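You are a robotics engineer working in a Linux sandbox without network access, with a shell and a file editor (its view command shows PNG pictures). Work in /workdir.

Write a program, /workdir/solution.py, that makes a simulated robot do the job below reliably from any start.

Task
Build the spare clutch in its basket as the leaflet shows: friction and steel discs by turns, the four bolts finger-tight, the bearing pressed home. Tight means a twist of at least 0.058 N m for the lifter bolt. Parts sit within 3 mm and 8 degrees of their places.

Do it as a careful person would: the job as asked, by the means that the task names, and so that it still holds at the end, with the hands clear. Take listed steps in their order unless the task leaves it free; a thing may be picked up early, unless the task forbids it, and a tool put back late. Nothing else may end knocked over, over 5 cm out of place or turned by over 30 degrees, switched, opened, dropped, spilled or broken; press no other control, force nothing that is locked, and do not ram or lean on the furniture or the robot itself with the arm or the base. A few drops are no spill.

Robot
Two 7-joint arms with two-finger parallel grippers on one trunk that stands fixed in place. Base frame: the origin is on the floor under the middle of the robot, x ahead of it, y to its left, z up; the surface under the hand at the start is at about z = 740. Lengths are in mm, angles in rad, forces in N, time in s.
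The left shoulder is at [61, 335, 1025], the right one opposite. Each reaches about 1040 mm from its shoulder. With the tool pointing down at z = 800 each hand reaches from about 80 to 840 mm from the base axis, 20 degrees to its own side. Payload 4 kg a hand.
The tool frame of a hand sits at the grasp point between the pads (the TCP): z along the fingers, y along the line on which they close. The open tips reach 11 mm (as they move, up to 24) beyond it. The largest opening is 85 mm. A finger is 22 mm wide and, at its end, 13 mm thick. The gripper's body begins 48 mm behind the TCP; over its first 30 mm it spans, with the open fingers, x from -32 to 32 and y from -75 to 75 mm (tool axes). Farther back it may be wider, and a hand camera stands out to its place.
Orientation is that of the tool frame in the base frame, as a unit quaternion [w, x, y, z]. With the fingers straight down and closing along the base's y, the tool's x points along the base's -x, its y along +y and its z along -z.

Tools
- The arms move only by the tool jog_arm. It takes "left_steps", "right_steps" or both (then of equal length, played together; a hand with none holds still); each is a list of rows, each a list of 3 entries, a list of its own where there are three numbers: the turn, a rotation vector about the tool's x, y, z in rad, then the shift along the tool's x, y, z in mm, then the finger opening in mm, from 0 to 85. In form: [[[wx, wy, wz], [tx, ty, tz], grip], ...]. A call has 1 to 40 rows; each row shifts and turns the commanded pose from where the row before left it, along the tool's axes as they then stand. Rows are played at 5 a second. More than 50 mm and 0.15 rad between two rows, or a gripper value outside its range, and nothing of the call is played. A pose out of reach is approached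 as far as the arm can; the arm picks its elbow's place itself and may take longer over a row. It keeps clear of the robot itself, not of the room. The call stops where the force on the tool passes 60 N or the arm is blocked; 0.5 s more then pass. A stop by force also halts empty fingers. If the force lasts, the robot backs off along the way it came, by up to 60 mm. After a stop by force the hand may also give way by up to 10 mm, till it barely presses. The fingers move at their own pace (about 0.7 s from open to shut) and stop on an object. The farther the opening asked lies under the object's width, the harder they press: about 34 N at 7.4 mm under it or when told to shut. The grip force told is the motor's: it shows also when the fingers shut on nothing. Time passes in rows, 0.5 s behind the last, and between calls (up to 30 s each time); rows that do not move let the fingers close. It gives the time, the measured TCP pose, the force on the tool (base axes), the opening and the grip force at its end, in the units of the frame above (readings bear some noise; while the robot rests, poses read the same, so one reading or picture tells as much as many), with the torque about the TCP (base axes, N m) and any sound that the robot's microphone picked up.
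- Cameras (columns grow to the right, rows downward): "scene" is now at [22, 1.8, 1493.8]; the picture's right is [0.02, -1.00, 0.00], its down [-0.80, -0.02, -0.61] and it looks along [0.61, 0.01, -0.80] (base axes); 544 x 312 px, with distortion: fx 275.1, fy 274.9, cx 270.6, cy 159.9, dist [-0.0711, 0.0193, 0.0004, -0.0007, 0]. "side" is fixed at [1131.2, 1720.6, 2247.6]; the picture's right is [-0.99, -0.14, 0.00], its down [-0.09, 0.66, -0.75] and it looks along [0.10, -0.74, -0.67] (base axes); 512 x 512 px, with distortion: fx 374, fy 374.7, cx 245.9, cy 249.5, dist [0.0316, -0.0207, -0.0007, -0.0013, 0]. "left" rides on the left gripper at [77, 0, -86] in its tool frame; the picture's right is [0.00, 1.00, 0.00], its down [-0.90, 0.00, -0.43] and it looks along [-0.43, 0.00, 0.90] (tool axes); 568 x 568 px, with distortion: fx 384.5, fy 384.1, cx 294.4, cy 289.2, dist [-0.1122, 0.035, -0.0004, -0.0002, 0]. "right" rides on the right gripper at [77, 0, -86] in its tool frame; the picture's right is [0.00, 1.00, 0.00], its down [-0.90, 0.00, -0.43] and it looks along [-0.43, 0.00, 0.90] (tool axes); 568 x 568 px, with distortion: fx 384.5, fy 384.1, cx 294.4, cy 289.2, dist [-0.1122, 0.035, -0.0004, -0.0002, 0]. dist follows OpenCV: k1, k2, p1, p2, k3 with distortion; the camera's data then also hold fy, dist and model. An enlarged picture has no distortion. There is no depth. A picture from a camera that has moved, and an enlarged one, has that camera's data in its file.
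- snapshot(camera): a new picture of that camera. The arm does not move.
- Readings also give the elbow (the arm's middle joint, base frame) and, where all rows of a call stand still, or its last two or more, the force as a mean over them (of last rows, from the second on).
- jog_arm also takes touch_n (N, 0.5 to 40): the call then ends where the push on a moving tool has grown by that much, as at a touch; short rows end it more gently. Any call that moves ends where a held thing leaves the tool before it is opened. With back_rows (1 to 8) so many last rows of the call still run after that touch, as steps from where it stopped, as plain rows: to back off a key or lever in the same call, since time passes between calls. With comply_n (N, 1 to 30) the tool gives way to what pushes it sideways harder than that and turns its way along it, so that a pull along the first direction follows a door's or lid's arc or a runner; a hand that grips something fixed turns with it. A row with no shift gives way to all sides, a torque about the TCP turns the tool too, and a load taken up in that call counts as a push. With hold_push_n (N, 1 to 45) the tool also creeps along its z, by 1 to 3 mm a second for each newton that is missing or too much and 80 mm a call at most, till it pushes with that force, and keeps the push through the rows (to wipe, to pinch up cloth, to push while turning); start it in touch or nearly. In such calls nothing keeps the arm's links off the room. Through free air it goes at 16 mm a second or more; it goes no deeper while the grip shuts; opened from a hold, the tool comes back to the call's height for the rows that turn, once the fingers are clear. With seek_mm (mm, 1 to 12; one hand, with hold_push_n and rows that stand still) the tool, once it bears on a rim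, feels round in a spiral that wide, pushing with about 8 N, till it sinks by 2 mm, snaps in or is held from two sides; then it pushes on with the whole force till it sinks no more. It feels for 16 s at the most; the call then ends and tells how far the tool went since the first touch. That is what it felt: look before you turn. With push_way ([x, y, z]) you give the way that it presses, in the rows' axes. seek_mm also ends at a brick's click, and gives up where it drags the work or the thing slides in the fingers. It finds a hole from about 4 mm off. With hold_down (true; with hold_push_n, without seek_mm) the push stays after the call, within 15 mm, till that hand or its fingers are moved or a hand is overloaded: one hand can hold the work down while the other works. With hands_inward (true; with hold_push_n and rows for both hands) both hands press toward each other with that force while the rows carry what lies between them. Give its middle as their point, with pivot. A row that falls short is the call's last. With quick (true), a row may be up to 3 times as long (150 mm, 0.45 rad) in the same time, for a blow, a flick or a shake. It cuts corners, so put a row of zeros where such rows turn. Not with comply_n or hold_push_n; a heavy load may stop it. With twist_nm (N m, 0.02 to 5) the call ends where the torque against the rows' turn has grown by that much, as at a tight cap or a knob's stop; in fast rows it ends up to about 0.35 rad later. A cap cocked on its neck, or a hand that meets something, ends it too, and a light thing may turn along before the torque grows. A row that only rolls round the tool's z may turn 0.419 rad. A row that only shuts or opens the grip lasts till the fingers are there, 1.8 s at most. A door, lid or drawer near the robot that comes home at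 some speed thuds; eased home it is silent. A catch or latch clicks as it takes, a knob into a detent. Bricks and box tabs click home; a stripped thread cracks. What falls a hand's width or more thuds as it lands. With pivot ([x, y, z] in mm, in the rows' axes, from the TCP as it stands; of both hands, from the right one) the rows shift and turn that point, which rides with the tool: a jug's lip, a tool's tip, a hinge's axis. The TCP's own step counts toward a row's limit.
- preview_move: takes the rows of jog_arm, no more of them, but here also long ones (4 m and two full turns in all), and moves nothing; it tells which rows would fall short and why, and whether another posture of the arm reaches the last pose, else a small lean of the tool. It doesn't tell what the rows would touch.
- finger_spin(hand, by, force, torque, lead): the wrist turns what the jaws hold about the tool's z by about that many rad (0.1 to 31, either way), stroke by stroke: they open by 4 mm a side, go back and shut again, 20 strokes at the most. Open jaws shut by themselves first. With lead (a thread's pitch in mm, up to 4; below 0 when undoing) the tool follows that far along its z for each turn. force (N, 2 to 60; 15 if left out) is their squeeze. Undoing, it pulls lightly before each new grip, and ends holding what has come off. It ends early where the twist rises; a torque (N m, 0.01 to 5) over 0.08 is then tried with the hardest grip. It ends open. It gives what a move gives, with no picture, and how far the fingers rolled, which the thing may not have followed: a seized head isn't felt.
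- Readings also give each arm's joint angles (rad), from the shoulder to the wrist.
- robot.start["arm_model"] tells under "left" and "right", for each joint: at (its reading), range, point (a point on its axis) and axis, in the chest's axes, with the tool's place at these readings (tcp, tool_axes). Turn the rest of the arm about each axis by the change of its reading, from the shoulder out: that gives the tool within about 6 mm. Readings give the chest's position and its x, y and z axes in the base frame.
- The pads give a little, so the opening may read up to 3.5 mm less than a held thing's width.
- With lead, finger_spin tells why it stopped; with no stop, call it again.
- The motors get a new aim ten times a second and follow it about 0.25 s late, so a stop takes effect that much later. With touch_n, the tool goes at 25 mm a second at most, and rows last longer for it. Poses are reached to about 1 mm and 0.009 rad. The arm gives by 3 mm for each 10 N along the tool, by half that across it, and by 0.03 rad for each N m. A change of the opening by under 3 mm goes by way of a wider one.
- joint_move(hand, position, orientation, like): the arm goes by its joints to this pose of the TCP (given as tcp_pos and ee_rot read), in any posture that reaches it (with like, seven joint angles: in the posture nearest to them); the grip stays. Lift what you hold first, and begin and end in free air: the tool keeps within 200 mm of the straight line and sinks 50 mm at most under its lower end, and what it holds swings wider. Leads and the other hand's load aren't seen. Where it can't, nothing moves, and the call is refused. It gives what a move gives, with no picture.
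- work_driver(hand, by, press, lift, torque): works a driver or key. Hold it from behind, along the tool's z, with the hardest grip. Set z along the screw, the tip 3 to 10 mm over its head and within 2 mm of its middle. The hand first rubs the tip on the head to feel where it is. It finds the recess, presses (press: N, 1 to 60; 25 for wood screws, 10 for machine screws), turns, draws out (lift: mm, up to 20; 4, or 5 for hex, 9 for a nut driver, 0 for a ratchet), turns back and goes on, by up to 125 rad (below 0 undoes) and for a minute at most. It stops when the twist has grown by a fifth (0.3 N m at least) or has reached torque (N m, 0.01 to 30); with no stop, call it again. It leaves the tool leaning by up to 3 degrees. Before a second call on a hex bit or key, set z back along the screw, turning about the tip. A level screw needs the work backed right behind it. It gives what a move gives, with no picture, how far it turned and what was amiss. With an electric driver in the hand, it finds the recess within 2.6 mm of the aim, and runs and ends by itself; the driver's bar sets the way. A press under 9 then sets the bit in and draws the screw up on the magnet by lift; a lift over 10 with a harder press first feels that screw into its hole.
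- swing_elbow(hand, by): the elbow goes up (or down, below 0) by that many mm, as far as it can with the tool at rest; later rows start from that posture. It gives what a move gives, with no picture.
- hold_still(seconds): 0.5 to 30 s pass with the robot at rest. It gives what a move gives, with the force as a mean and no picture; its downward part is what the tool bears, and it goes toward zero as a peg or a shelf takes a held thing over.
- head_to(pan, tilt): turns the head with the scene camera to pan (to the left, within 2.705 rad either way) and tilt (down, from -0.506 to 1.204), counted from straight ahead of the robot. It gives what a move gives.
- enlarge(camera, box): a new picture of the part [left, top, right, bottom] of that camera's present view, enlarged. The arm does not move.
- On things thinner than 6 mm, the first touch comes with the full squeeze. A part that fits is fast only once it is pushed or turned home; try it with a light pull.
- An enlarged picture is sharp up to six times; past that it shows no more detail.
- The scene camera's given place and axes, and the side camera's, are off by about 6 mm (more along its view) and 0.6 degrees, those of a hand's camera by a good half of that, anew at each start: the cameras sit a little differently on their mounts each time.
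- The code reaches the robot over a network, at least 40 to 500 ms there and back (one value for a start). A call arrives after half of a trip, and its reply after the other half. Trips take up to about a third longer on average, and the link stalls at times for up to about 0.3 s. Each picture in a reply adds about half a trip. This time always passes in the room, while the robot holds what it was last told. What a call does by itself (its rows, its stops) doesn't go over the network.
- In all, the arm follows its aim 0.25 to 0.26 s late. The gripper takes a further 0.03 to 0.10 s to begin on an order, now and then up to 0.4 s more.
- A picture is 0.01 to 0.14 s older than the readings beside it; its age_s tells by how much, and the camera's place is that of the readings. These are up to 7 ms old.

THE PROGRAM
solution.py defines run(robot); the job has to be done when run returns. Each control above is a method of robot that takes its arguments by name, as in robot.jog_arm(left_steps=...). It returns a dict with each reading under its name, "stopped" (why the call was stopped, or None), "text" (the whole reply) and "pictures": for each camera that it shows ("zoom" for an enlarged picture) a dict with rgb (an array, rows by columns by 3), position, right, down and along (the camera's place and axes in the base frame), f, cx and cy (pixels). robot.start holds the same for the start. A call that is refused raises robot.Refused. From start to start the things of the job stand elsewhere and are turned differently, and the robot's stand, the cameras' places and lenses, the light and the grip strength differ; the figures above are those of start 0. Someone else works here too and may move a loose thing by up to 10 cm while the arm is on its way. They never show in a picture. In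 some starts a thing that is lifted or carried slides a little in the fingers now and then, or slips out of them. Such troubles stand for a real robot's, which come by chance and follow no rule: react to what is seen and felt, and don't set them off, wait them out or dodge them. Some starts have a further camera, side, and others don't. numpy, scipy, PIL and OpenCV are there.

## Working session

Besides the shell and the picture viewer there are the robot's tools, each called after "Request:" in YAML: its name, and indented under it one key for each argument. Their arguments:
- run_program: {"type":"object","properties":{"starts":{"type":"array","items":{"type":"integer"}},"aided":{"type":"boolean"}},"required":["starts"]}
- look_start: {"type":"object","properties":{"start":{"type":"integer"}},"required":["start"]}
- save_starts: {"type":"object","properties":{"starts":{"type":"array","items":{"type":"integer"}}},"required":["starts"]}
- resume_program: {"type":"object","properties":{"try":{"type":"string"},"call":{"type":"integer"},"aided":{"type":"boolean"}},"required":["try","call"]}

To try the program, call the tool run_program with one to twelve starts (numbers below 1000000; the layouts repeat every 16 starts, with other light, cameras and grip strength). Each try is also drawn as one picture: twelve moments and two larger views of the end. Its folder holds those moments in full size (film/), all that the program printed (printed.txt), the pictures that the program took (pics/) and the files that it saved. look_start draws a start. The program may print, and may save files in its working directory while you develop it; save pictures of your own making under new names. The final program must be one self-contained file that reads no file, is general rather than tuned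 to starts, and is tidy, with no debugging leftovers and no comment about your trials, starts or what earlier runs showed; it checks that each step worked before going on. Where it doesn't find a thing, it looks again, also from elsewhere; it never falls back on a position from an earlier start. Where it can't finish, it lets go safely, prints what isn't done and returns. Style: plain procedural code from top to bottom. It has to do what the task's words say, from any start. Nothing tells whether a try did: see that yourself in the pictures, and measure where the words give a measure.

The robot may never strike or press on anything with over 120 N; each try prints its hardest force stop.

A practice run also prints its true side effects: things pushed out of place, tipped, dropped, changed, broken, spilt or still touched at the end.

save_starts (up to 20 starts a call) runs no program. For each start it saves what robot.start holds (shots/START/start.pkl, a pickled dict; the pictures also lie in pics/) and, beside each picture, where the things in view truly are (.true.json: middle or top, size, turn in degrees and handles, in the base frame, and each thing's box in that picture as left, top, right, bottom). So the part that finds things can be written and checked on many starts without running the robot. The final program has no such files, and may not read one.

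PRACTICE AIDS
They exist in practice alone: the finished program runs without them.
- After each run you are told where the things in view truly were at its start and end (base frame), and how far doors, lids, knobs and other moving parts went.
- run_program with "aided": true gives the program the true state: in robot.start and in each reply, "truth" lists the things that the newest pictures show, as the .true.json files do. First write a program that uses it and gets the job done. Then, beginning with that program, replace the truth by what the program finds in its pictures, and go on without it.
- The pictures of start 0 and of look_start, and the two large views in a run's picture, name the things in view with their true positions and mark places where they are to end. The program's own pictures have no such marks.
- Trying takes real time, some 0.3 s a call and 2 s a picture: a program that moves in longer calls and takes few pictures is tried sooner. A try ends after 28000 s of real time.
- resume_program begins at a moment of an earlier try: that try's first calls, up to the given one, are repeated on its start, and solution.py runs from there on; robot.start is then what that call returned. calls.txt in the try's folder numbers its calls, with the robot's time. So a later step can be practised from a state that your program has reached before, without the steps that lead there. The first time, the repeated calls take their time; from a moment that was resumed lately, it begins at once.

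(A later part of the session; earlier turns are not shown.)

```bash
cd /workdir && ls && ls src tools runs && wc -l src/* tools/* && cat src/10_head.py src/20_shapes.py src/25_parts.py
```

```text
__pycache__
out
pics
runs
shots
solution.py
src
start0
tools
runs:
002_start1
003_start0
004_start0
005_start0
006_start0
007_start0
008_start0
008_start1
009_start0
010_start0
011_start0
012_start0
013_start0
014_start0
014_start1
014_start10
014_start12
014_start13
014_start14
014_start15
014_start2
014_start3
014_start5
014_start6
014_start8

src:
10_head.py
20_shapes.py
25_parts.py
30_vision.py
40_arm.py
50_look.py
60_job.py

tools:
base.py
build.sh
collect.py
dbg.py
devtail.py
geo.py
hdr.py
kin.py
layouts.py
mont.py
tile.py
   80 src/10_head.py
   89 src/20_shapes.py
   15 src/25_parts.py
  153 src/30_vision.py
  233 src/40_arm.py
   88 src/50_look.py
   11 src/60_job.py
  126 tools/base.py
    2 tools/build.sh
   27 tools/collect.py
   65 tools/dbg.py
   28 tools/devtail.py
   18 tools/geo.py
    6 tools/hdr.py
   10 tools/kin.py
   25 tools/layouts.py
   19 tools/mont.py
    9 tools/tile.py
 1004 total
"""Builds the spare clutch in its basket, in the order that the leaflet shows.

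Lengths are in mm and poses are 4 x 4 matrices.  A part's own frame has its
origin in the middle of its underside and z along its axis; the bench frame is
the basket's, with its origin on the table top.
"""
import cv2
import numpy as np
from scipy.optimize import least_squares
from scipy.spatial.transform import Rotation

HANDS = ('left', 'right')
state = {}


class Trouble(Exception):
    """A step did not work out."""


# ---------------------------------------------------------------- poses

def shift(x=0.0, y=0.0, z=0.0):
    pose = np.eye(4)
    pose[:3, 3] = x, y, z
    return pose


def screw(move):
    """The pose for a shift followed by a rotation vector, six numbers in all."""
    pose = shift(*move[:3])
    pose[:3, :3] = cv2.Rodrigues(np.array(move[3:6], float))[0]
    return pose


def turn(axis, degrees):
    return screw(np.radians(degrees) * np.eye(6)[3 + 'xyz'.index(axis)])


def inverse(pose):
    return np.linalg.inv(pose)


def moved(pose, points):
    return np.asarray(points, float) @ pose[:3, :3].T + pose[:3, 3]


def placed(pose, position):
    """The pose with its origin put at the position."""
    return shift(*(position - pose[:3, 3])) @ pose


def about(pose, move):
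    """The pose shifted and turned along the base axes, about its own origin."""
    return placed(screw(move) @ pose, pose[:3, 3] + move[:3])


def rotation_vector(pose):
    return Rotation.from_matrix(pose[..., :3, :3]).as_rotvec()


def lean(pose):
    """Degrees between the pose's z and the vertical."""
    return np.degrees(np.arccos(np.clip(pose[2, 2], -1, 1)))


def heading(pose):
    return np.degrees(np.arctan2(pose[1, 0] - pose[0, 1], pose[0, 0] + pose[1, 1]))


def wrapped(degrees, period):
    return (degrees + period / 2) % period - period / 2


def apart(a, b):
    """Level distance between the origins of two poses."""
    return np.hypot(*(a[:2, 3] - b[:2, 3]))


DOWN = turn('y', 180)


# ---------------------------------------------------------------- shapes

CELL = 0.2


def circle(radius, x=0.0, y=0.0, corners=72, first=0.0):
    angles = np.radians(first + np.arange(corners) * 360 / corners)
    return np.c_[x + radius * np.cos(angles), y + radius * np.sin(angles)]


def repeated(outline, times):
    """The closed outline that this piece makes when it is repeated round the axis."""
    piece = np.c_[outline, np.zeros(len(outline))]
    return np.vstack([moved(turn('z', 360 * k / times), piece)[:, :2] for k in range(times)])


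def toothed(inner, outer, width, teeth):
    """A circle with square teeth (or slots, where outer is the smaller radius)."""
    root = np.arcsin(width / 2 / inner)
    angles = np.linspace(root, 2 * np.pi / teeth - root, 7)
    tip = np.sqrt(outer ** 2 - width ** 2 / 4)
    return repeated(np.vstack([[[tip, -width / 2], [tip, width / 2]],
                               inner * np.c_[np.cos(angles), np.sin(angles)]]), teeth)


def cells(shape, points):
    index = np.rint((points[..., :2] + shape['radius'] + 2) / CELL).astype(int)
    index = np.clip(index, 0, len(shape['top']) - 1)
    return index[..., 1], index[..., 0]


def shape_of(*layers, dull=()):
    """Height maps and edges of a part, given as (outline, bottom, top) painted one over another.

    The layers whose numbers are in dull hide what is behind them but show no edges to rely on.
    """
    radius = max(np.hypot(*outline.T).max() for outline, _, _ in layers)
    size = int((2 * radius + 4) / CELL) + 1
    shape = dict(radius=radius, height=max(top for _, _, top in layers), walls=[],
                 bottom=np.full((size, size), 999, np.float32), top=np.full((size, size), -999, np.float32))
    for outline, bottom, top in layers:
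        corners = [np.rint((outline + radius + 2) / CELL * 16).astype(np.int32)]
        cv2.fillPoly(shape['bottom'], corners, bottom if top > bottom else 999, shift=4)
        cv2.fillPoly(shape['top'], corners, top if top > bottom else -999, shift=4)
    shape['spacing'] = np.clip(radius / 25, 0.5, 2.0)
    rims = []
    for outline in [layer[0] for number, layer in enumerate(layers) if number not in dull]:
        sides = np.roll(outline, -1, 0) - outline
        run = np.r_[0, np.cumsum(np.hypot(*sides.T))]
        at = np.arange(0.5, int(run[-1] / shape['spacing'])) * run[-1] / int(run[-1] / shape['spacing'])
        side = np.searchsorted(run, at) - 1
        along = sides[side] / np.hypot(*sides[side].T)[:, None]
        points = outline[side] + along * (at - run[side])[:, None]
        outward = 0.35 * np.c_[along[:, 1], -along[:, 0]]
        for face, sign in (('top', 1), ('bottom', -1)):
            inside, outside = (sign * shape[face][cells(shape, points + way * outward)] for way in (-1, 1))
            proud, sunk = np.maximum(inside, outside), np.minimum(inside, outside)
            for level, shows in ((proud, proud - sunk > 0.05), (sunk, (proud - sunk > 2.5) & (sunk > -999))):
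                rims.append(np.c_[points, sign * level, along, 0 * level][shows])
        inside, outside = cells(shape, points - outward), cells(shape, points + outward)
        low, high = np.median(shape['bottom'][inside]), np.median(shape['top'][inside])
        around_low, around_high = np.median(shape['bottom'][outside]), np.median(shape['top'][outside])
        for start, end in {(max(low, around_high), high), (low, min(high, around_low))}:
            if end - start > 4:
                shape['walls'].append((outline, np.arange(start + 1, end - 0.5, shape['spacing'])))
    shape['rims'] = np.vstack(rims)
    shape['top'] = cv2.erode(shape['top'], np.ones((3, 3)))
    shape['bottom'] = cv2.dilate(shape['bottom'], np.ones((3, 3)))
    return shape


def edges_seen(shape, eye):
    """Points and directions of the edges that show from the eye, all in the part's frame."""
    edges = [shape['rims']]
    for outline, levels in shape['walls']:
        side, sight = np.roll(outline, -1, 0) - outline, eye[:2] - outline
        facing = side[:, 0] * sight[:, 1] > side[:, 1] * sight[:, 0]
        for x, y in outline[facing != np.roll(facing, 1)]:
            edges.append([[x, y, z, 0, 0, 1] for z in levels])
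    edges = np.vstack(edges)
    sight = eye - edges[:, :3]
    sight /= np.linalg.norm(sight, axis=1, keepdims=True)
    probes = edges[:, None, :3] + sight[:, None] * np.geomspace(0.7, 1.5 * shape['height'] + 5, 22)[:, None]
    cell = cells(shape, probes)
    covered = (probes[..., 2] < shape['top'][cell] - 0.1) & (probes[..., 2] > shape['bottom'][cell] + 0.1)
    edges = edges[~covered.any(1) & (np.abs((sight * edges[:, 3:]).sum(1)) < 0.97)]
    return edges[:, :3], edges[:, 3:]


def ring(radii, levels, corners=36):
    return np.vstack([np.c_[circle(radius, corners=corners), np.full(corners, level)]
                      for radius in radii for level in levels])


POSTS = circle(27, corners=4, first=45)
RED, ORANGE, SEAL, GOLD, BLUE = (1, -0.27), (1, -0.02), (1, -0.17), (1, 0.34), (-1, 0.0)
BASE = np.array([[70, -75], [70, 75], [-70, 75], [-70, -75]])
BASKET = dict(
    tint=RED, paint=np.array([[x, y, 6] for x in range(-66, 67, 6) for y in range(-72, 73, 6) if np.hypot(x, y) > 72]),
    shape=shape_of((BASE, 0, 6), (circle(66), 0, 30), (circle(60), 0, 60), (circle(52), 0, 38),
                   (circle(8.25), 0, 57.5), (circle(6.7), 0, 59.5),
                   *[(circle(5.7, x, y, 6, 30), 0, 10.7) for x in (-59, 59) for y in (-64, 64)], dull=(1, 2, 3)))
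```

```bash
cd /workdir && cat src/30_vision.py src/40_arm.py
```

```text
# ---------------------------------------------------------------- pictures

def view_of(picture, hand=None):
    """A picture without distortion, with its camera's pose as the robot tells it."""
    rgb = picture['rgb']
    lens = np.array([[picture['f'], 0, picture['cx']], [0, picture.get('fy', picture['f']), picture['cy']], [0, 0, 1]])
    if 'dist' in picture:
        rgb = cv2.undistort(rgb, lens, np.array(picture['dist']))
    camera = shift(*picture['position'])
    camera[:3, :3] = Rotation.from_matrix(np.c_[picture['right'], picture['down'], picture['along']]).as_matrix()
    image = cv2.GaussianBlur(rgb.astype(np.float32), (0, 0), 0.9) + 25
    return dict(image=image, lens=lens, told=camera, hand=hand, clear=np.ones(rgb.shape[:2], np.float32))


def camera_of(view):
    return view['told'] @ state['mount'].get(view['hand'], np.eye(4))


def pixels(view, points):
    """Where points of the camera's frame lie in the picture."""
    spots = points @ view['lens'].T
    return spots[..., :2] / np.maximum(spots[..., 2:], 1)


def sample(image, spots):
    spots = np.atleast_3d(spots).astype(np.float32)
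    return cv2.remap(image, spots[..., 0], spots[..., 1], cv2.INTER_LINEAR, borderMode=cv2.BORDER_CONSTANT)


def outline_in(view, shape, in_camera):
    """The part's edges that this view shows: points, pixels, unit normals and pixels per mm."""
    points, along = edges_seen(shape, inverse(in_camera)[:3, 3])
    spots = pixels(view, moved(in_camera, points))
    along = pixels(view, moved(in_camera, points + 0.1 * along)) - spots
    normals = np.c_[-along[:, 1], along[:, 0]] / (np.hypot(*along.T)[:, None] + 1e-9)
    shown = sample(view['clear'], spots[None])[0] > 0.99
    return points[shown], spots[shown], normals[shown], view['lens'][0, 0] / max(in_camera[2, 3], 50)


def nearest_edges(view, spots, normals, reach):
    """Pixels from each spot to the likeliest edge along its normal, and how distinct that edge is."""
    steps = np.linspace(-1.5 * reach, 1.5 * reach, 2 * int(max(6, 1.5 * reach)) + 1)
    line = spots[:, None] + normals[:, None] * steps[:, None]
    across, sideways = normals[:, None], np.c_[normals[:, 1], -normals[:, 0]][:, None]
    slope = sum(sample(view['image'], line + k * sideways + across) - sample(view['image'], line + k * sideways - across)
                for k in (-2, 0, 2)) / 3
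    drift = sample(view['image'], line + sideways) - sample(view['image'], line - sideways)
    gain = (sample(view['clear'], line) > 0.99) / (sample(view['image'], line).mean((1, 2))[:, None] + 1)
    strength = gain * np.linalg.norm(slope, axis=2)
    clean = np.maximum(strength - gain * np.linalg.norm(drift, axis=2), 0)
    before, middle, after = strength[:, :-2], strength[:, 1:-1], strength[:, 2:]
    merit = np.sqrt(clean[:, 1:-1]) * np.exp(-0.7 * (steps[1:-1] / reach) ** 2) * ((middle > before) & (middle >= after))
    rows, best = np.arange(len(spots)), merit.argmax(1)
    before, middle, after = before[rows, best], middle[rows, best], after[rows, best]
    miss = steps[best + 1] + (steps[1] - steps[0]) * 0.5 * (after - before) / np.maximum(2 * middle - before - after, 1e-6)
    clean = clean[rows, best + 1] * (merit[rows, best] > 0)
    return miss, clean ** 2 / (clean ** 2 + 0.04 ** 2)


def fit_edges(shape, views, in_camera, spread, reaches, start=0):
    """Adjusts the unknowns of in_camera(unknowns, view) until the part's edges lie on those of the views.

    Returns them and, for each view, the share of the edges that it bears out.
    """
    unknowns, count = start / spread, len(spread)
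    for reach in reaches:
        rows = []
        for view in views:
            points, spots, normals, scale = outline_in(view, shape, in_camera(unknowns * spread, view))
            if len(points) < 12:
                return unknowns * spread, np.zeros(len(views))
            miss, weight = nearest_edges(view, spots, normals, max(reach * scale, 2.0))
            slopes = [((pixels(view, moved(in_camera((unknowns + nudge) * spread, view), points)) - spots) * normals).sum(1)
                      for nudge in 1e-3 * np.eye(count)]
            rows.append(np.c_[np.transpose(slopes) * 1e3 / scale, miss / scale, weight,
                              np.full(len(miss), max(reach / 2.5, 0.8 / scale))])
        slopes, (miss, weight, tolerance) = np.vstack(rows)[:, :count], np.vstack(rows)[:, count:].T
        step = np.zeros(count)
        for widen in (2, 1, 1, 1):
            trust = weight / (1 + ((miss - slopes @ step) / (widen * tolerance)) ** 2) ** 2 / (8 * tolerance ** 2)
            step = np.linalg.solve(slopes.T * trust @ slopes + np.eye(count), slopes.T * trust @ miss - unknowns)
        unknowns += step
    support = [np.mean(row[:, -2] * np.exp(-0.25 * ((row[:, -3] - row[:, :count] @ step) / row[:, -1]) ** 2)) for row in rows]
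    return unknowns * spread, np.array(support)


def tinted(image, tint):
    """How much each pixel looks like the tint: a hue, given as (warm or cold, greenness), or 'dark'."""
    if tint == 'dark':
        light = image.mean(2)
        return np.clip((np.median(light[light > 0]) - light - 0.1) / 0.35, 0, 1) if light.any() else light
    warmth = tint[0] * (image[..., 0] - image[..., 2])
    greenness = image[..., 1] - (image[..., 0] + image[..., 2]) / 2
    return np.clip((warmth - 0.2) / 0.2, 0, 1) * np.exp(-((greenness - tint[1] * warmth) / 0.09) ** 2)


def plan_of(view, corner, size, pitch, tint):
    """The view laid on a level square from this corner: edge directions, tint and where it shows anything."""
    to_camera = inverse(camera_of(view))
    lay = view['lens'] @ np.c_[to_camera[:3, :2] * pitch, moved(to_camera, corner)]
    shrink = pitch * view['lens'][0, 0] / max((lay @ [size / 2, size / 2, 1])[2], 50)
    image = cv2.GaussianBlur(view['image'], (0, 0), 0.45 * shrink) if shrink > 1.5 else view['image']
    image, clear = (cv2.warpPerspective(layer, lay, (size, size), flags=cv2.INTER_LINEAR | cv2.WARP_INVERSE_MAP)
                    for layer in (np.log(image), view['clear']))
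    clear = (cv2.erode(clear, np.ones((3, 3))) > 0.99).astype(np.float32)
    gx, gy = cv2.Scharr(image, -1, 1, 0) / 16, cv2.Scharr(image, -1, 0, 1) / 16
    energy = (gx * gx + gy * gy).sum(2) + 0.15 ** 2
    colour = tinted(image * clear[..., None], tint) if tint else 0 * clear
    layers = np.dstack([(gx * gx - gy * gy).sum(2) / energy, 2 * (gx * gy).sum(2) / energy, colour])
    return cv2.GaussianBlur(layers * clear[..., None], (0, 0), 0.7), clear


def sweep(part, views, poses, reach, pitch):
    """Slides the part level from each of the poses, by up to reach, over the views.

    Returns a square of the best scores and a function that gives the pose behind a row and column of it.
    """
    shape = part['shape']
    centre = np.mean([moved(pose, [0, 0, 0.6 * shape['height']]) for pose in poses], 0)
    steps, margin = int(reach / pitch), int((shape['radius'] + 0.8 * shape['height'] + 6) / pitch)
    scores = np.zeros((len(poses), 2 * steps + 1, 2 * steps + 1), np.float32)
    for view in views:
        eye = camera_of(view)[:3, 3]
        plan, _ = plan_of(view, centre - pitch * (steps + margin) * np.array([1, 1, 0]), 2 * (steps + margin) + 1,
                          pitch, part['tint'])

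        def laid(points):
            on_plane = eye + (points - eye) * (centre[2] - eye[2]) / (points[:, 2:] - eye[2])
            return (on_plane - centre)[:, :2] / pitch + margin

        for score, pose in zip(scores, poses):
            points, along = edges_seen(shape, moved(inverse(pose), eye))
            spots = laid(moved(pose, points))
            way = 2 * np.arctan2(*(laid(moved(pose, points + 0.1 * along)) - spots).T[::-1])
            marks = [(spots, -np.cos(way)), (spots, -np.sin(way)), (laid(moved(pose, part['paint'])), 0.5)]
            stencil = np.zeros((2 * margin + 1, 2 * margin + 1, 3), np.float32)
            for layer, (spots, weight) in enumerate(marks):
                column, row = np.clip(np.rint(spots).astype(int), 0, 2 * margin).T
                np.add.at(stencil, (row, column, layer), weight / len(spots))
            score += cv2.matchTemplate(plan, stencil, cv2.TM_CCORR) / len(views)
    return scores, (np.arange(2 * steps + 1) - steps) * pitch


def best_matches(part, views, poses, reach, pitch):
    """Each of the poses slid to where it matches best, with its score, the best first."""
    scores, offsets = sweep(part, views, poses, reach, pitch)
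    matches = []
    for score, pose in zip(scores, poses):
        row, column = np.unravel_index(score.argmax(), score.shape)
        matches.append((score.max(), shift(offsets[column], offsets[row]) @ pose))
    return sorted(matches, key=lambda match: -match[0])


# ---------------------------------------------------------------- the arms

def call(control, **arguments):
    reply = getattr(state['robot'], control)(**arguments)
    state['now'].update(reply)
    return reply


def tool_pose(hand):
    pose = shift(*state['now'][hand + '_tcp_pos'])
    pose[:3, :3] = Rotation.from_quat(np.roll(state['now'][hand + '_ee_rot'], -1)).as_matrix()
    return pose


def opening_of(hand):
    return float(np.clip(state['now'][hand + '_grip_width'], 0, 85))


def angles_of(hand):
    return np.array(state['now'][hand + '_joint angles'])


def tip_reach(opening):
    """How far the fingertips stand out beyond the TCP."""
    return np.sqrt(57 ** 2 - (opening / 2 - 6) ** 2) - 33


def arm_at(hand, angles):
    """Tool poses, joint places and joint axes for rows of joint angles."""
    model = state['model'][hand]
    pose = np.tile(state['chest'], (len(angles), 1, 1))
    places, axes = [], []
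    for axis, point, at, angle in zip(model['axis'], model['point'], model['at'], angles.T):
        axis = np.array(axis) / np.linalg.norm(axis)
        places.append(pose[:, :3, :3] @ point + pose[:, :3, 3])
        axes.append(pose[:, :3, :3] @ axis)
        joint = np.tile(np.eye(4), (len(angles), 1, 1))
        joint[:, :3, :3] = Rotation.from_rotvec(np.outer(angle - at, axis)).as_matrix()
        joint[:, :3, 3] = point - joint[:, :3, :3] @ point
        pose = pose @ joint
    tool = shift(*model['tcp'])
    tool[:3, :3] = Rotation.from_matrix(np.transpose(model['tool_axes'])).as_matrix()
    return pose @ tool, np.stack(places, 1), np.stack(axes, 1)


def postures(hand, goals):
    """Joint angles, elbow straight up, for each tool pose, and whether they reach it with some room to spare."""
    goals = np.reshape(goals, (-1, 4, 4))
    _, places, axes = arm_at(hand, np.zeros((1, 7)))
    outward = goals[:, :3, 3] - 310 * goals[:, :3, 2] - places[0, 0]
    angles = np.tile([0, 0.7, 0, 1.3, 0, 1.1, 0], (len(goals), 1))
    angles[:, 0] = np.sign(axes[0, 0, 2]) * np.arctan2(outward[:, 1], outward[:, 0])
    tools, _, axes = arm_at(hand, angles)
    offset = np.linalg.inv(tools) @ goals
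    angles[:, 6] = np.sign(axes[0, 6] @ tools[0, :3, 2]) * np.arctan2(offset[:, 1, 0] - offset[:, 0, 1],
                                                                     offset[:, 0, 0] + offset[:, 1, 1])
    for _ in range(18):
        tools, places, axes = arm_at(hand, angles)
        error = np.c_[goals[:, :3, 3] - tools[:, :3, 3], 300 * rotation_vector(goals @ np.linalg.inv(tools))]
        slopes = np.dstack([np.cross(axes, tools[:, None, :3, 3] - places), 300 * axes])
        slopes[:, 2] = 0
        step = np.linalg.solve(slopes @ slopes.transpose(0, 2, 1) + 100 * np.eye(7), slopes @ error[..., None])[..., 0]
        angles += step / np.maximum(1, np.abs(step).max(1, keepdims=True) / 0.4)
    angles = np.radians(wrapped(np.degrees(angles), 360))
    limits = np.array(state['model'][hand]['range']) + [0.1, -0.1]
    limits[3, 0] = 0.45
    return angles, (np.linalg.norm(error, axis=1) < 1) & ((angles > limits[:, 0]) & (angles < limits[:, 1])).all(1)


def hand_balls(opening):
    """Balls (x, y, z, radius in the tool frame) that fill the hand; the big ones include a margin."""
    half, tip = opening / 2, tip_reach(opening)
    balls = [(x, side * (half + y), tip - z, 2) for side in (-1, 1) for x in (-9, -3, 3, 9) for y in (2, 6.5, 11)
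             for z in (2, 12, 24)]
    balls += [(0, side * y, z, radius) for side in (-1, 1)
              for y, z, radius in ((half + 12, tip - 48, 20), (48, -52, 26), (45, -82, 28))]
    balls += [(85, 0, -95, 30), (-45, 0, -100, 28), (-45, 0, -122, 28), (0, 0, -85, 42)]
    return np.array(balls + [(0, 0, z, 54) for z in (-135, -190, -250, -310)])


def block(pose, x, y, top):
    """An obstacle: a box over these ranges of the pose's x and y, from its z = 0 up to top."""
    return inverse(pose @ shift(np.mean(x), np.mean(y))), np.array([np.ptp(x), np.ptp(y)]) / 2, 0, 0, top


def tube(pose, inner, outer, top):
    """An obstacle: a tube round the pose's z."""
    return inverse(pose), np.zeros(2), inner, outer, top


def clearances(tools, balls, obstacles):
    """For each tool pose, the gap between the balls that ride with it and each obstacle."""
    centres = balls[:, :3] @ tools[:, :3, :3].transpose(0, 2, 1) + tools[:, None, :3, 3]
    gaps = []
    for into, half, inner, outer, top in obstacles:
        points = moved(into, centres)
        beyond = np.abs(points[..., :2]) - half
        flat = np.linalg.norm(np.maximum(beyond, 0), axis=2) + np.minimum(beyond.max(2), 0)
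        across = np.maximum(flat - outer, inner - flat if inner else -np.inf)
        along = np.maximum(points[..., 2] - top, -points[..., 2])
        gap = np.hypot(np.maximum(across, 0), np.maximum(along, 0)) + np.minimum(np.maximum(across, along), 0)
        gaps.append((gap - balls[:, 3]).min(1))
    return np.transpose(gaps)


def surroundings():
    """The wall beside the bench, the partition behind it and the leaflet that leans there."""
    bench = state['bench']
    return [block(bench, (-900, 900), (-900, -585), 1500), block(bench, (450, 900), (-900, 900), 700),
            block(bench @ shift(243) @ turn('y', 29), (0, 150), (-215, 215), 305)]


def airspace():
    """What a hand keeps out of on its way: the surroundings, the layer of loose parts and the clutch."""
    bench = state['bench']
    return surroundings() + [block(bench @ shift(z=-100), (-900, 900), (-900, 900), 142),
                             tube(bench, 0, 66, 60), tube(bench, 0, 38, state['built'])]


def jog(hand, goal=None, opening=None, pace=30, **guards):
    """Moves the tool on a straight line, or works the fingers.  Returns why it was stopped, if it was."""
    start = state['aim'][hand]
    goal = start if goal is None else goal
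    state['grip'][hand] = state['grip'][hand] if opening is None else float(np.clip(opening, 0, 85))
    way, turning = goal[:3, 3] - start[:3, 3], rotation_vector(inverse(start) @ goal)
    count = int(np.clip(np.ceil(max(np.linalg.norm(way) / pace, np.linalg.norm(turning) / 0.06)), 1, 40))
    rows = [[(turning / count).tolist(), (way / count @ (start @ screw([0, 0, 0, *turning * k / count]))[:3, :3]).tolist(),
             state['grip'][hand]] for k in range(count)]
    stopped = call('jog_arm', **{hand + '_steps': rows}, **guards)['stopped']
    astray = np.linalg.norm(tool_pose(hand)[:3, 3] - goal[:3, 3]) > 5
    state['aim'][hand] = tool_pose(hand) if stopped or astray else goal
    return stopped


def swing(hand, goal, angles):
    """Moves the tool to the goal by the joints, which end near these angles."""
    quaternion = np.roll(Rotation.from_matrix(goal[:3, :3]).as_quat(), 1)
    try:
        stopped = call('joint_move', hand=hand, position=goal[:3, 3].tolist(), orientation=quaternion.tolist(),
                       like=angles.tolist())['stopped']
    except state['robot'].Refused as refusal:
        raise Trouble(f'the {hand} arm cannot go there: {refusal}')
    state['aim'][hand] = tool_pose(hand) if stopped else goal
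    if stopped:
        raise Trouble(f'the {hand} arm was stopped on its way: {stopped}')


def settle(hand, goal, within=0.4):
    """Brings the tool, free of any contact, to the goal as closely as asked."""
    for attempt in range(7):
        error = tool_pose(hand)[:3, 3] - goal[:3, 3]
        twist = np.linalg.norm(rotation_vector(inverse(goal) @ tool_pose(hand)))
        if np.linalg.norm(error * [1, 1, 0.5]) + 15 * twist < within + 0.1 * attempt:
            return
        swing(hand, goal, angles_of(hand))


def lifted(pose, height):
    return shift(z=height) @ pose


def load_balls(hand):
    """The hand's balls, with a ring of them round the foot of what it holds."""
    balls = hand_balls(opening_of(hand))
    if hand in state['held']:
        part, in_hand = state['held'][hand]
        rim = moved(in_hand, ring([part['shape']['radius']], [0, part['shape']['height']], 12))
        balls = np.vstack([balls, np.c_[rim, np.full(len(rim), 3)]])
    return balls


def route_gap(hand, stops, balls):
    """The least gap to the airspace's bounds on the way through these postures."""
    path = np.vstack([np.linspace(start, end, 16) for start, end in zip(stops, stops[1:])])
    tools, places, _ = arm_at(hand, path)
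    elbows = np.array([shift(*place) for place in places[:, 3]])
    return min(clearances(tools, balls, airspace()).min(), clearances(elbows, np.array([[0, 0, 0, 60]]), airspace()).min())


def above_all(pose, balls):
    """The pose raised, if need be, until the balls clear the loose parts and the clutch."""
    tools = np.array([lifted(pose, height) for height in range(0, 160, 4)])
    return tools[np.argmax(clearances(tools, balls, airspace()[3:]).min(1) > 10)]


def travel(hand, goal):
    """Takes the tool up out of the parts, across by a clear route and down to the goal."""
    if state['active'] != hand:
        park(state['active'])
        state['active'] = hand
    balls = load_balls(hand)
    start, end = above_all(state['aim'][hand], balls), above_all(goal, balls)
    if not np.allclose(start, state['aim'][hand]):
        jog(hand, start)
    middle = (start[:3, 3] + end[:3, 3]) / 2
    routes = [[]] + [[lifted(end, height)] for height in (20, 45)] + [[lifted(start, height)] for height in (30, 60)]
    routes += [[placed(pose, middle + away)] for away in ([0, 0, 40], [-60, 40, 60], [-120, 90, 110]) for pose in (start, end)]
    routes += [[shift(-60, 60, 70) @ start, shift(-60, 60, 70) @ end]]
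    angles, reached = postures(hand, [end] + [pose for route in routes for pose in route])
    if not reached[0]:
        raise Trouble(f'the {hand} arm does not reach')
    wanted = min(5, clearances(np.array([start, end]), balls, airspace()).min() - 2)
    first = 1
    for route in routes:
        stops = [*angles[first:first + len(route)], angles[0]]
        if reached[first:first + len(route)].all() and route_gap(hand, [angles_of(hand)] + stops, balls) > wanted:
            for pose, posture in zip(route + [end], stops):
                swing(hand, pose, posture)
            break
        first += len(route)
    else:
        raise Trouble(f'no clear way for the {hand} arm')
    if not np.allclose(end, goal) and jog(hand, goal, pace=6, touch_n=6):
        raise Trouble('something is in the way')


def park(hand):
    """Takes the hand back beside its own shoulder, well above the bench."""
    side = 1 if hand == 'left' else -1
    state['active'] = hand
    spots = [shift(330, 20 + side * 350, state['bench'][2, 3] + 230) @ turn('z', yaw) @ DOWN for yaw in range(0, 360, 30)]
    travel(hand, spots[np.argmin(efforts(hand, spots, load_balls(hand), airspace()))])


def efforts(hand, goals, balls, obstacles, since=None):
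    """What each tool pose costs in joint travel, stretch and nearness to obstacles; inf where it cannot be had."""
    angles, reached = postures(hand, goals)
    gaps = clearances(np.array(goals), balls, obstacles)
    cost = 3 * np.abs(angles - (angles_of(hand) if since is None else since)).max(1)
    cost += 20 * np.maximum(0.7 - angles[:, 3], 0) + (np.maximum(4 - gaps, 0) ** 2).sum(1)
    return np.where(reached & (gaps.min(1) > -1.2), cost, np.inf)
```

```bash
cd /workdir && cat src/50_look.py src/60_job.py tools/build.sh tools/devtail.py tools/collect.py tools/dbg.py tools/layouts.py
```

```text
# ---------------------------------------------------------------- looking

EYE = shift(77, 0, -86) @ turn('y', -25.46) @ turn('z', 90)


def picture_of(hand, point, radius):
    """An enlarged view of a ball from the hand's camera, with the fingers masked out."""
    tool, whole = tool_pose(hand), state['whole'][hand]
    x, y, depth = moved(inverse(tool @ EYE @ state['mount'].get(hand, np.eye(4))), point)
    squeeze = 1 + whole['dist'][0] * min((x * x + y * y) / depth ** 2, 1)
    size = np.array(whole['rgb'].shape[1::-1])
    half = np.clip(radius * whole['f'] / depth, size[0] / 12, size.min() / 2)
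    middle = np.clip(np.array([x, y]) / depth * squeeze * whole['f'] + [whole['cx'], whole['cy']], half, size - half)
    reply = call('enlarge', camera=hand, box=[int(edge) for edge in (*(middle - half), *(middle + half))])
    view = view_of(reply['pictures']['zoom'], hand)
    view['tool'], view['opening'] = tool_pose(hand), opening_of(hand)
    mask_fingers(view)
    return view


def mask_fingers(view):
    half, tip, grow = view['opening'] / 2, tip_reach(view['opening']), 0.8 if view['hand'] in state['mount'] else 8
    view['clear'][:] = 1
    for side in (-1, 1):
        for wide, inner, outer, low, high in ((11, half, half + 7.5, tip, tip - 38), (11, half + 5, half + 13.5, tip - 6, tip - 38),
                                              (20, half - 2, half + 45, tip - 38, -60)):
            corners = [(x, side * y, z) for x in (-wide - grow, wide + grow) for y in (inner - grow, outer + grow)
                       for z in (low + grow, high)]
            spots = pixels(view, moved(inverse(camera_of(view)) @ view['tool'], corners))
            cv2.fillConvexPoly(view['clear'], cv2.convexHull(np.rint(spots).astype(np.int32)), 0)


def viewpoint(point, distance, yaw, tilt):
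    """The tool pose that has the point at this distance in the part of its picture that the fingers leave free."""
    tool = turn('z', yaw) @ DOWN @ turn('y', tilt)
    return placed(tool, point - moved(tool @ EYE @ turn('x', 13), [0, 0, distance]))


def look(hand, point, radius, distance, unlike=(), slant=12):
    """Takes the hand's camera to where it sees the point at about this slant, from another side than the views in unlike."""
    poses = [viewpoint(point, distance, yaw, tilt) for yaw in range(0, 360, 15) for tilt in range(-40, 51, 10)]
    sights = np.array([(pose @ EYE)[:3, 3] - point for pose in poses]) / distance
    cost = efforts(hand, poses, hand_balls(opening_of(hand)) + [0, 0, 0, 12], airspace())
    cost += 0.4 * np.abs(np.degrees(np.arccos(sights[:, 2])) - slant) + [0.1 * (180 - lean(pose)) for pose in poses]
    for view in unlike:
        sight = camera_of(view)[:3, 3] - point
        cost += 30 * np.exp(-((sights - sight / np.linalg.norm(sight)) ** 2).sum(1) / 0.3 ** 2)
        cost += [6 * pose[:3, 0] @ view['tool'][:3, 0] for pose in poses]
    if not np.isfinite(cost.min()):
        raise Trouble(f'the {hand} camera cannot be brought there')
    travel(hand, poses[np.argmin(cost)])
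    return picture_of(hand, point, radius)


def find_basket(views, level):
    """The likeliest pose of the basket on a table at this level, and its score."""
    matches = []
    for x in range(300, 800, 140):
        for y in range(-280, 281, 140):
            for view in views:
                poses = [shift(x, y, level) @ turn('z', yaw) for yaw in (-12, 0, 12)]
                matches.append(best_matches(BASKET, [view], poses, 75, 3)[0])
    return max(matches, key=lambda match: match[0])


def solve_mount(hand, views):
    """Finds how the hand's camera sits on its mount, and where the basket is, from views of it from all sides."""
    guess, spread = state['bench'], np.array([5, 5, 7, 0.01, 0.01, 0.01, 20, 20, 10, 0.1])
    state['mount'].pop(hand, None)
    starts = [guess @ shift(z=z) @ turn('z', yaw) for z in (-12, -6, 0, 6, 12) for yaw in range(-8, 9, 4)]
    seen = [inverse(view['told']) @ best_matches(BASKET, [view], starts, 35, 1.5)[0][1] for view in views]
    marks = ring([90], [6], 4)

    def bench_at(unknowns):
        return guess @ screw([*unknowns[6:9], 0, 0, unknowns[9]])

    def in_camera(unknowns, view):
        return inverse(view['told'] @ screw(unknowns)) @ bench_at(unknowns)

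    def misses(unknowns):
        return np.r_[unknowns, np.ravel([pixels(view, moved(in_camera(unknowns * spread, view), marks))
                                         - pixels(view, moved(pose, marks)) for view, pose in zip(views, seen)]) / 4]

    rough = spread * least_squares(misses, np.zeros(10), loss='soft_l1').x
    unknowns, support = fit_edges(BASKET['shape'], views, in_camera, spread, (4, 4, 3, 2, 1.5, 1, 0.7, 0.5, 0.5), rough)
    return screw(unknowns), bench_at(unknowns), support.min()


def begin(robot):
    start = robot.start
    chest = shift(*start['chest position'])
    chest[:3, :3] = Rotation.from_matrix(np.transpose(start['chest axes'])).as_matrix()
    state.update(robot=robot, now=dict(start), model=start['arm_model'], chest=chest, whole=start['pictures'],
                 mount={}, held={}, things=[], built=60, active='right')
    state['aim'] = {hand: tool_pose(hand) for hand in HANDS}
    state['grip'] = {hand: opening_of(hand) for hand in HANDS}
    score, state['bench'] = find_basket([view_of(start['pictures'][camera]) for camera in ('scene',) + HANDS], 740)

#!/bin/sh
cd /workdir; cat src/[1-8]*.py "$@" > solution.py; python -m py_compile solution.py

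# ================= development only
import pickle as _pk, time as _tm, traceback as _tb
np.set_printoptions(precision=2,suppress=True,linewidth=200)
_LOG=open('log.txt','w'); _N=[0,0]; TRUTH={}
def log(*a): print(*a,file=_LOG,flush=True)
def ps(P): return '(%.1f %.1f %.1f h%.1f l%.1f)'%(*P[:3,3],heading(P) if P[2,2]>0 else heading(P@DOWN),min(lean(P),180-lean(P)))
_call=call
def call(control,**a):
    _N[0]+=1
    try: r=_call(control,**a)
    except Exception as e:
        log(_N[0],control,'EXC',e); raise
    h=a.get('hand') or a.get('camera') or ('left' if 'left_steps' in a else 'right')
    if h in HANDS and control!='enlarge':
        e=''
        if control=='joint_move': e=' e%s'%(np.array(r[h+'_tcp_pos'])-a['position']).round(1)+(' DQ%.2f'%np.abs(angles_of(h)-a['like']).max() if np.abs(angles_of(h)-a['like']).max()>0.1 else '')
        log('  %d %.0f %s %s %s w%.1f/%.0f F%s%s %s %s %s'%(_N[0],r['time_s'],{'jog_arm':'jog','joint_move':'jm'}.get(control,control),h[0],ps(tool_pose(h)),r[h+'_grip_width'],r[h+'_grasp_force'],np.array(r[h+'_force']).round(0).astype(int),e,(r['stopped'] or '')[:110].split(';')[0],r.get('heard') or '',('rolled %s/%s'%(r.get('fingers rolled'),r.get('strokes'))) if control=='finger_spin' else ''))
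    T=r.get('truth')
    if T: TRUTH['last']=T['things'] if isinstance(T,dict) else T
    if 'pictures' in r and r['pictures']: TRUTH['pic']=r['pictures']
    return r
_picture_of=picture_of
def picture_of(hand,point,radius):
    v=_picture_of(hand,point,radius); _N[1]+=1; v['n']=_N[1]
    p=dict(TRUTH['pic']['zoom']); rgb=p.pop('rgb'); cv2.imwrite('v%03d.png'%_N[1],rgb[:,:,::-1])
    _pk.dump(dict(pic=p,hand=hand,tool=v['tool'],opening=v['opening'],point=point,radius=radius,truth=TRUTH.get('last'),mount=dict(state['mount']),bench=state['bench'],tag=TRUTH.get('tag'),held=state['held'].get(hand,(0,None))[1]),open('v%03d.pkl'%_N[1],'wb'))
    log('  %d pic v%03d %s'%(_N[0],_N[1],TRUTH.get('tag') or '')); return v
def run(robot):
    begin(robot); allt={}
    def note():
        for t in TRUTH.get('last') or []: allt[(t['name'],tuple(t['centre']))]=t
    try:
        for hand in HANDS:
            views=[]; TRUTH['tag']='cal'
            for dist,slant in ((260,12),(260,35),(340,12),(260,35),(240,25)):
                views.append(look(hand,moved(state['bench'],[0,0,15]),115,dist,views,slant)); note()
                if len(views)>=3:
                    t=_tm.process_time(); mo,b,s=solve_mount(hand,views); log('cal',hand,len(views),mo[:3,3],np.degrees(rotation_vector(mo)),ps(b),s,_tm.process_time()-t)
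            state['mount'][hand]=mo; state['bench']=b
            TRUTH['tag']='survey'
            for x,y in ([(-10,40),(150,80),(150,310),(-10,270)] if hand=='left' else [(5,-190),(5,-430),(270,-430),(270,-210)]):
                try: look(hand,moved(b,[x,y,10]),155,380); note()
                except Trouble as e: log('trouble',e)
            for t in sorted(allt.values(),key=lambda t:t['centre'][1]):
                if ('disc' in t['name'])!=(hand=='left') or 'leaf' in t['name']: continue
                TRUTH['tag']=(t['name'],t['centre'],t['yaw'],t['tilt'],t['foot_top_z'])
                try:
                    P=np.array(t['centre']); rad=max(t['size'])/2+15
                    v=look(hand,P,rad,215,slant=20)
                    look(hand,P,rad,195,[v],slant=30)
                except Trouble as e: log('trouble',e)
        park('right')
    except Exception: log(_tb.format_exc())
    log('END',state['now'].get('hardest press of base, trunk or arm so far'),_tm.process_time())
import sys, glob, pickle, numpy as np, cv2, types
def load(extra=''):
    src=''.join(open(f).read() for f in sorted(glob.glob('/workdir/src/[1-8]*.py')))
    open('/workdir/out/cur.py','w').write(src+extra)
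    sys.path.insert(0,'/workdir/out')
    import cur; cur.state.setdefault('mount',{}); return cur
def L(f): return pickle.load(open(f,'rb'))
def draw(m,view,items,zoom=1.0,text='',crop=None):
    im=np.clip(view['image']-25,0,255).astype(np.uint8)[:,:,::-1]
    im=(im*(0.6+0.4*view['clear'][...,None])).astype(np.uint8)
    im=np.ascontiguousarray(cv2.resize(im,None,fx=zoom,fy=zoom,interpolation=cv2.INTER_CUBIC))
    allp=[]
    for shape,pose in items:
        P,uv,n,sc=m.outline_in(view,shape,m.inverse(m.camera_of(view))@pose)
        allp.append(uv)
        for u in (uv+0.5)*zoom-0.5: cv2.circle(im,(int(u[0]*16),int(u[1]*16)),int(16*0.8),(0,255,0),-1,cv2.LINE_AA,4)
    if crop and allp and len(np.vstack(allp)):
        u=np.vstack(allp)*zoom; c=(u.min(0)+u.max(0))/2; r=(u.max(0)-u.min(0)).max()*0.62
        M=np.array([[crop/2/r,0,crop/2-c[0]*crop/2/r],[0,crop/2/r,crop/2-c[1]*crop/2/r]])
        im=cv2.warpAffine(im,M,(crop,crop),flags=cv2.INTER_AREA)
    cv2.putText(im,text,(3,14),0,0.45,(0,255,255),1)
    return im
def sheet(ims,name,cols=3,size=None):
    if size: ims=[cv2.resize(i,(size,size),interpolation=cv2.INTER_AREA) for i in ims]
    ims=list(ims)
    while len(ims)%cols: ims.append(np.zeros_like(ims[0]))
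    cv2.imwrite('/workdir/out/'+name+'.png',np.vstack([np.hstack(ims[i:i+cols]) for i in range(0,len(ims),cols)]))
np.set_printoptions(precision=2,suppress=True,linewidth=170)

def fit_dims(m,builder,dims,free,groups,reaches,shared=(),verbose=True):
    """groups: list of dict(views, place(x,view,shared)->in_camera, spread). dims dict; free names."""
    from scipy.spatial import cKDTree
    dims=dict(dims); X=[np.zeros(len(g['spread'])) for g in groups]; ns=len(shared); xs=np.zeros(ns); nd=len(free)
    N=nd+ns+sum(len(x) for x in X); d0=np.array([dims[k] for k in free])
    for reach in reaches:
        sh=builder(**dims); alt=[builder(**{**dims,k:dims[k]+0.25}) for k in free]
        rows=[];off=nd+ns; sup=[]
        for g,x in zip(groups,X):
            for v in g['views']:
                T=g['place'](x,v,xs); P,uv,n,sc=m.outline_in(v,sh,T)
                if len(P)<12: continue
                miss,w=m.nearest_edges(v,uv,n,max(reach*sc,2.0)); J=np.zeros((len(P),N))
                for k,a in enumerate(alt):
                    P2,uv2,n2,_=m.outline_in(v,a,T); d,i=cKDTree(np.c_[P2,n2**2,n2[:,0]*n2[:,1]]).query(np.c_[P,n**2,n[:,0]*n[:,1]])
                    J[:,k]=np.where(d<1.6,((uv2[i]-uv)*n).sum(1)/0.25,0); J[np.abs(J[:,k])<0.15*sc,k]=0
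                for k in range(ns):
                    e=np.eye(ns)[k]*shared[k]*1e-3; J[:,nd+k]=((m.pixels(v,m.moved(g['place'](x,v,xs+e),P))-uv)*n).sum(1)/e[k]
                for k in range(len(x)):
                    e=np.eye(len(x))[k]*g['spread'][k]*1e-3; J[:,off+k]=((m.pixels(v,m.moved(g['place'](x+e,v,xs),P))-uv)*n).sum(1)/e[k]
                tol=max(reach/2.5,0.8/sc)
                rows.append(np.c_[J/sc,miss/sc,w,np.full(len(w),tol)]); sup.append(np.mean(w*np.exp(-.25*(miss/sc/tol)**2)))
            off+=len(x)
        A=np.vstack(rows); J=A[:,:N]; miss,w,tol=A[:,N:].T
        sp=np.r_[np.full(nd,2.),shared,np.concatenate([g['spread'] for g in groups])]
        cur=np.r_[np.array([dims[k] for k in free])-d0,xs,np.concatenate(X)]
        step=np.zeros(N)
        for wd in (2,1,1,1):
            t=w/(1+((miss-J@step)/(wd*tol))**2)**2/(8*tol**2)
            H=J.T*t@J+np.diag(1/sp**2); step=np.linalg.solve(H,J.T*t@miss-cur/sp**2)
        for k,name in enumerate(free): dims[name]+=step[k]
        xs=xs+step[nd:nd+ns]; off=nd+ns
        for i,x in enumerate(X): X[i]=x+step[off:off+len(x)]; off+=len(x)
    sd=np.sqrt(np.diag(np.linalg.inv(H)))
    if verbose: print(' '.join('%s=%.2f(%.2f)'%(k,dims[k],s) for k,s in zip(free,sd)),'support',np.round(np.percentile(sup,[0,50,100]),2))
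    return dims,X,xs,sd
import json, numpy as np, pickle
def things(s):
    seen=[]
    for c in ('right','scene','left','side'):
        try: T=json.load(open(f'/workdir/shots/{s}/pics/000_{c}.true.json'))
        except Exception as e: continue
        T=T['things'] if isinstance(T,dict) else T
        for t in T:
            if not any(u['name']==t['name'] and u['centre']==t['centre'] for u in seen): seen.append(t)
    return seen
def basket(s):
    F=sorted([t['centre'] for t in things(s) if 'friction' in t['name']],key=lambda c:c[1])
    m=np.array(F[1])-[150,175,0]
    return np.array([round((m[0]-35)/50)*50+35,round((m[1]-20)/50)*50+20,0.])
if __name__=='__main__':
    ab={'four-post plate':'P','friction disc':'F','plain steel disc':'S','clutch centre':'C','lifter plate':'L','clutch spring':'s','lifter bolt':'b','orange ball bearing':'o','clutch leaflet':'leaf'}
    for s in range(16):
        B=basket(s); T=sorted(things(s),key=lambda t:t['name'])
        print(s,B[:2],' '.join('%s(%d,%d%s)'%(ab.get(t['name'],t['name']),*(np.array(t['centre'])-B)[:2],',t%d'%t['tilt'] if t['tilt']>1 else '') for t in T))
    st=pickle.load(open('/workdir/shots/0/start.pkl','rb'))
    for h in ('left','right'):
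        for k,v in st['arm_model'][h].items(): print(h,k,v)
    print([t for t in things(3) if 'leaf' in t['name']])
    for s in range(16):
        st=pickle.load(open(f'/workdir/shots/{s}/start.pkl','rb')); print(s,st['left_tcp_pos'],st['right_tcp_pos'],st['right_joint angles'],list(st['pictures']))
```

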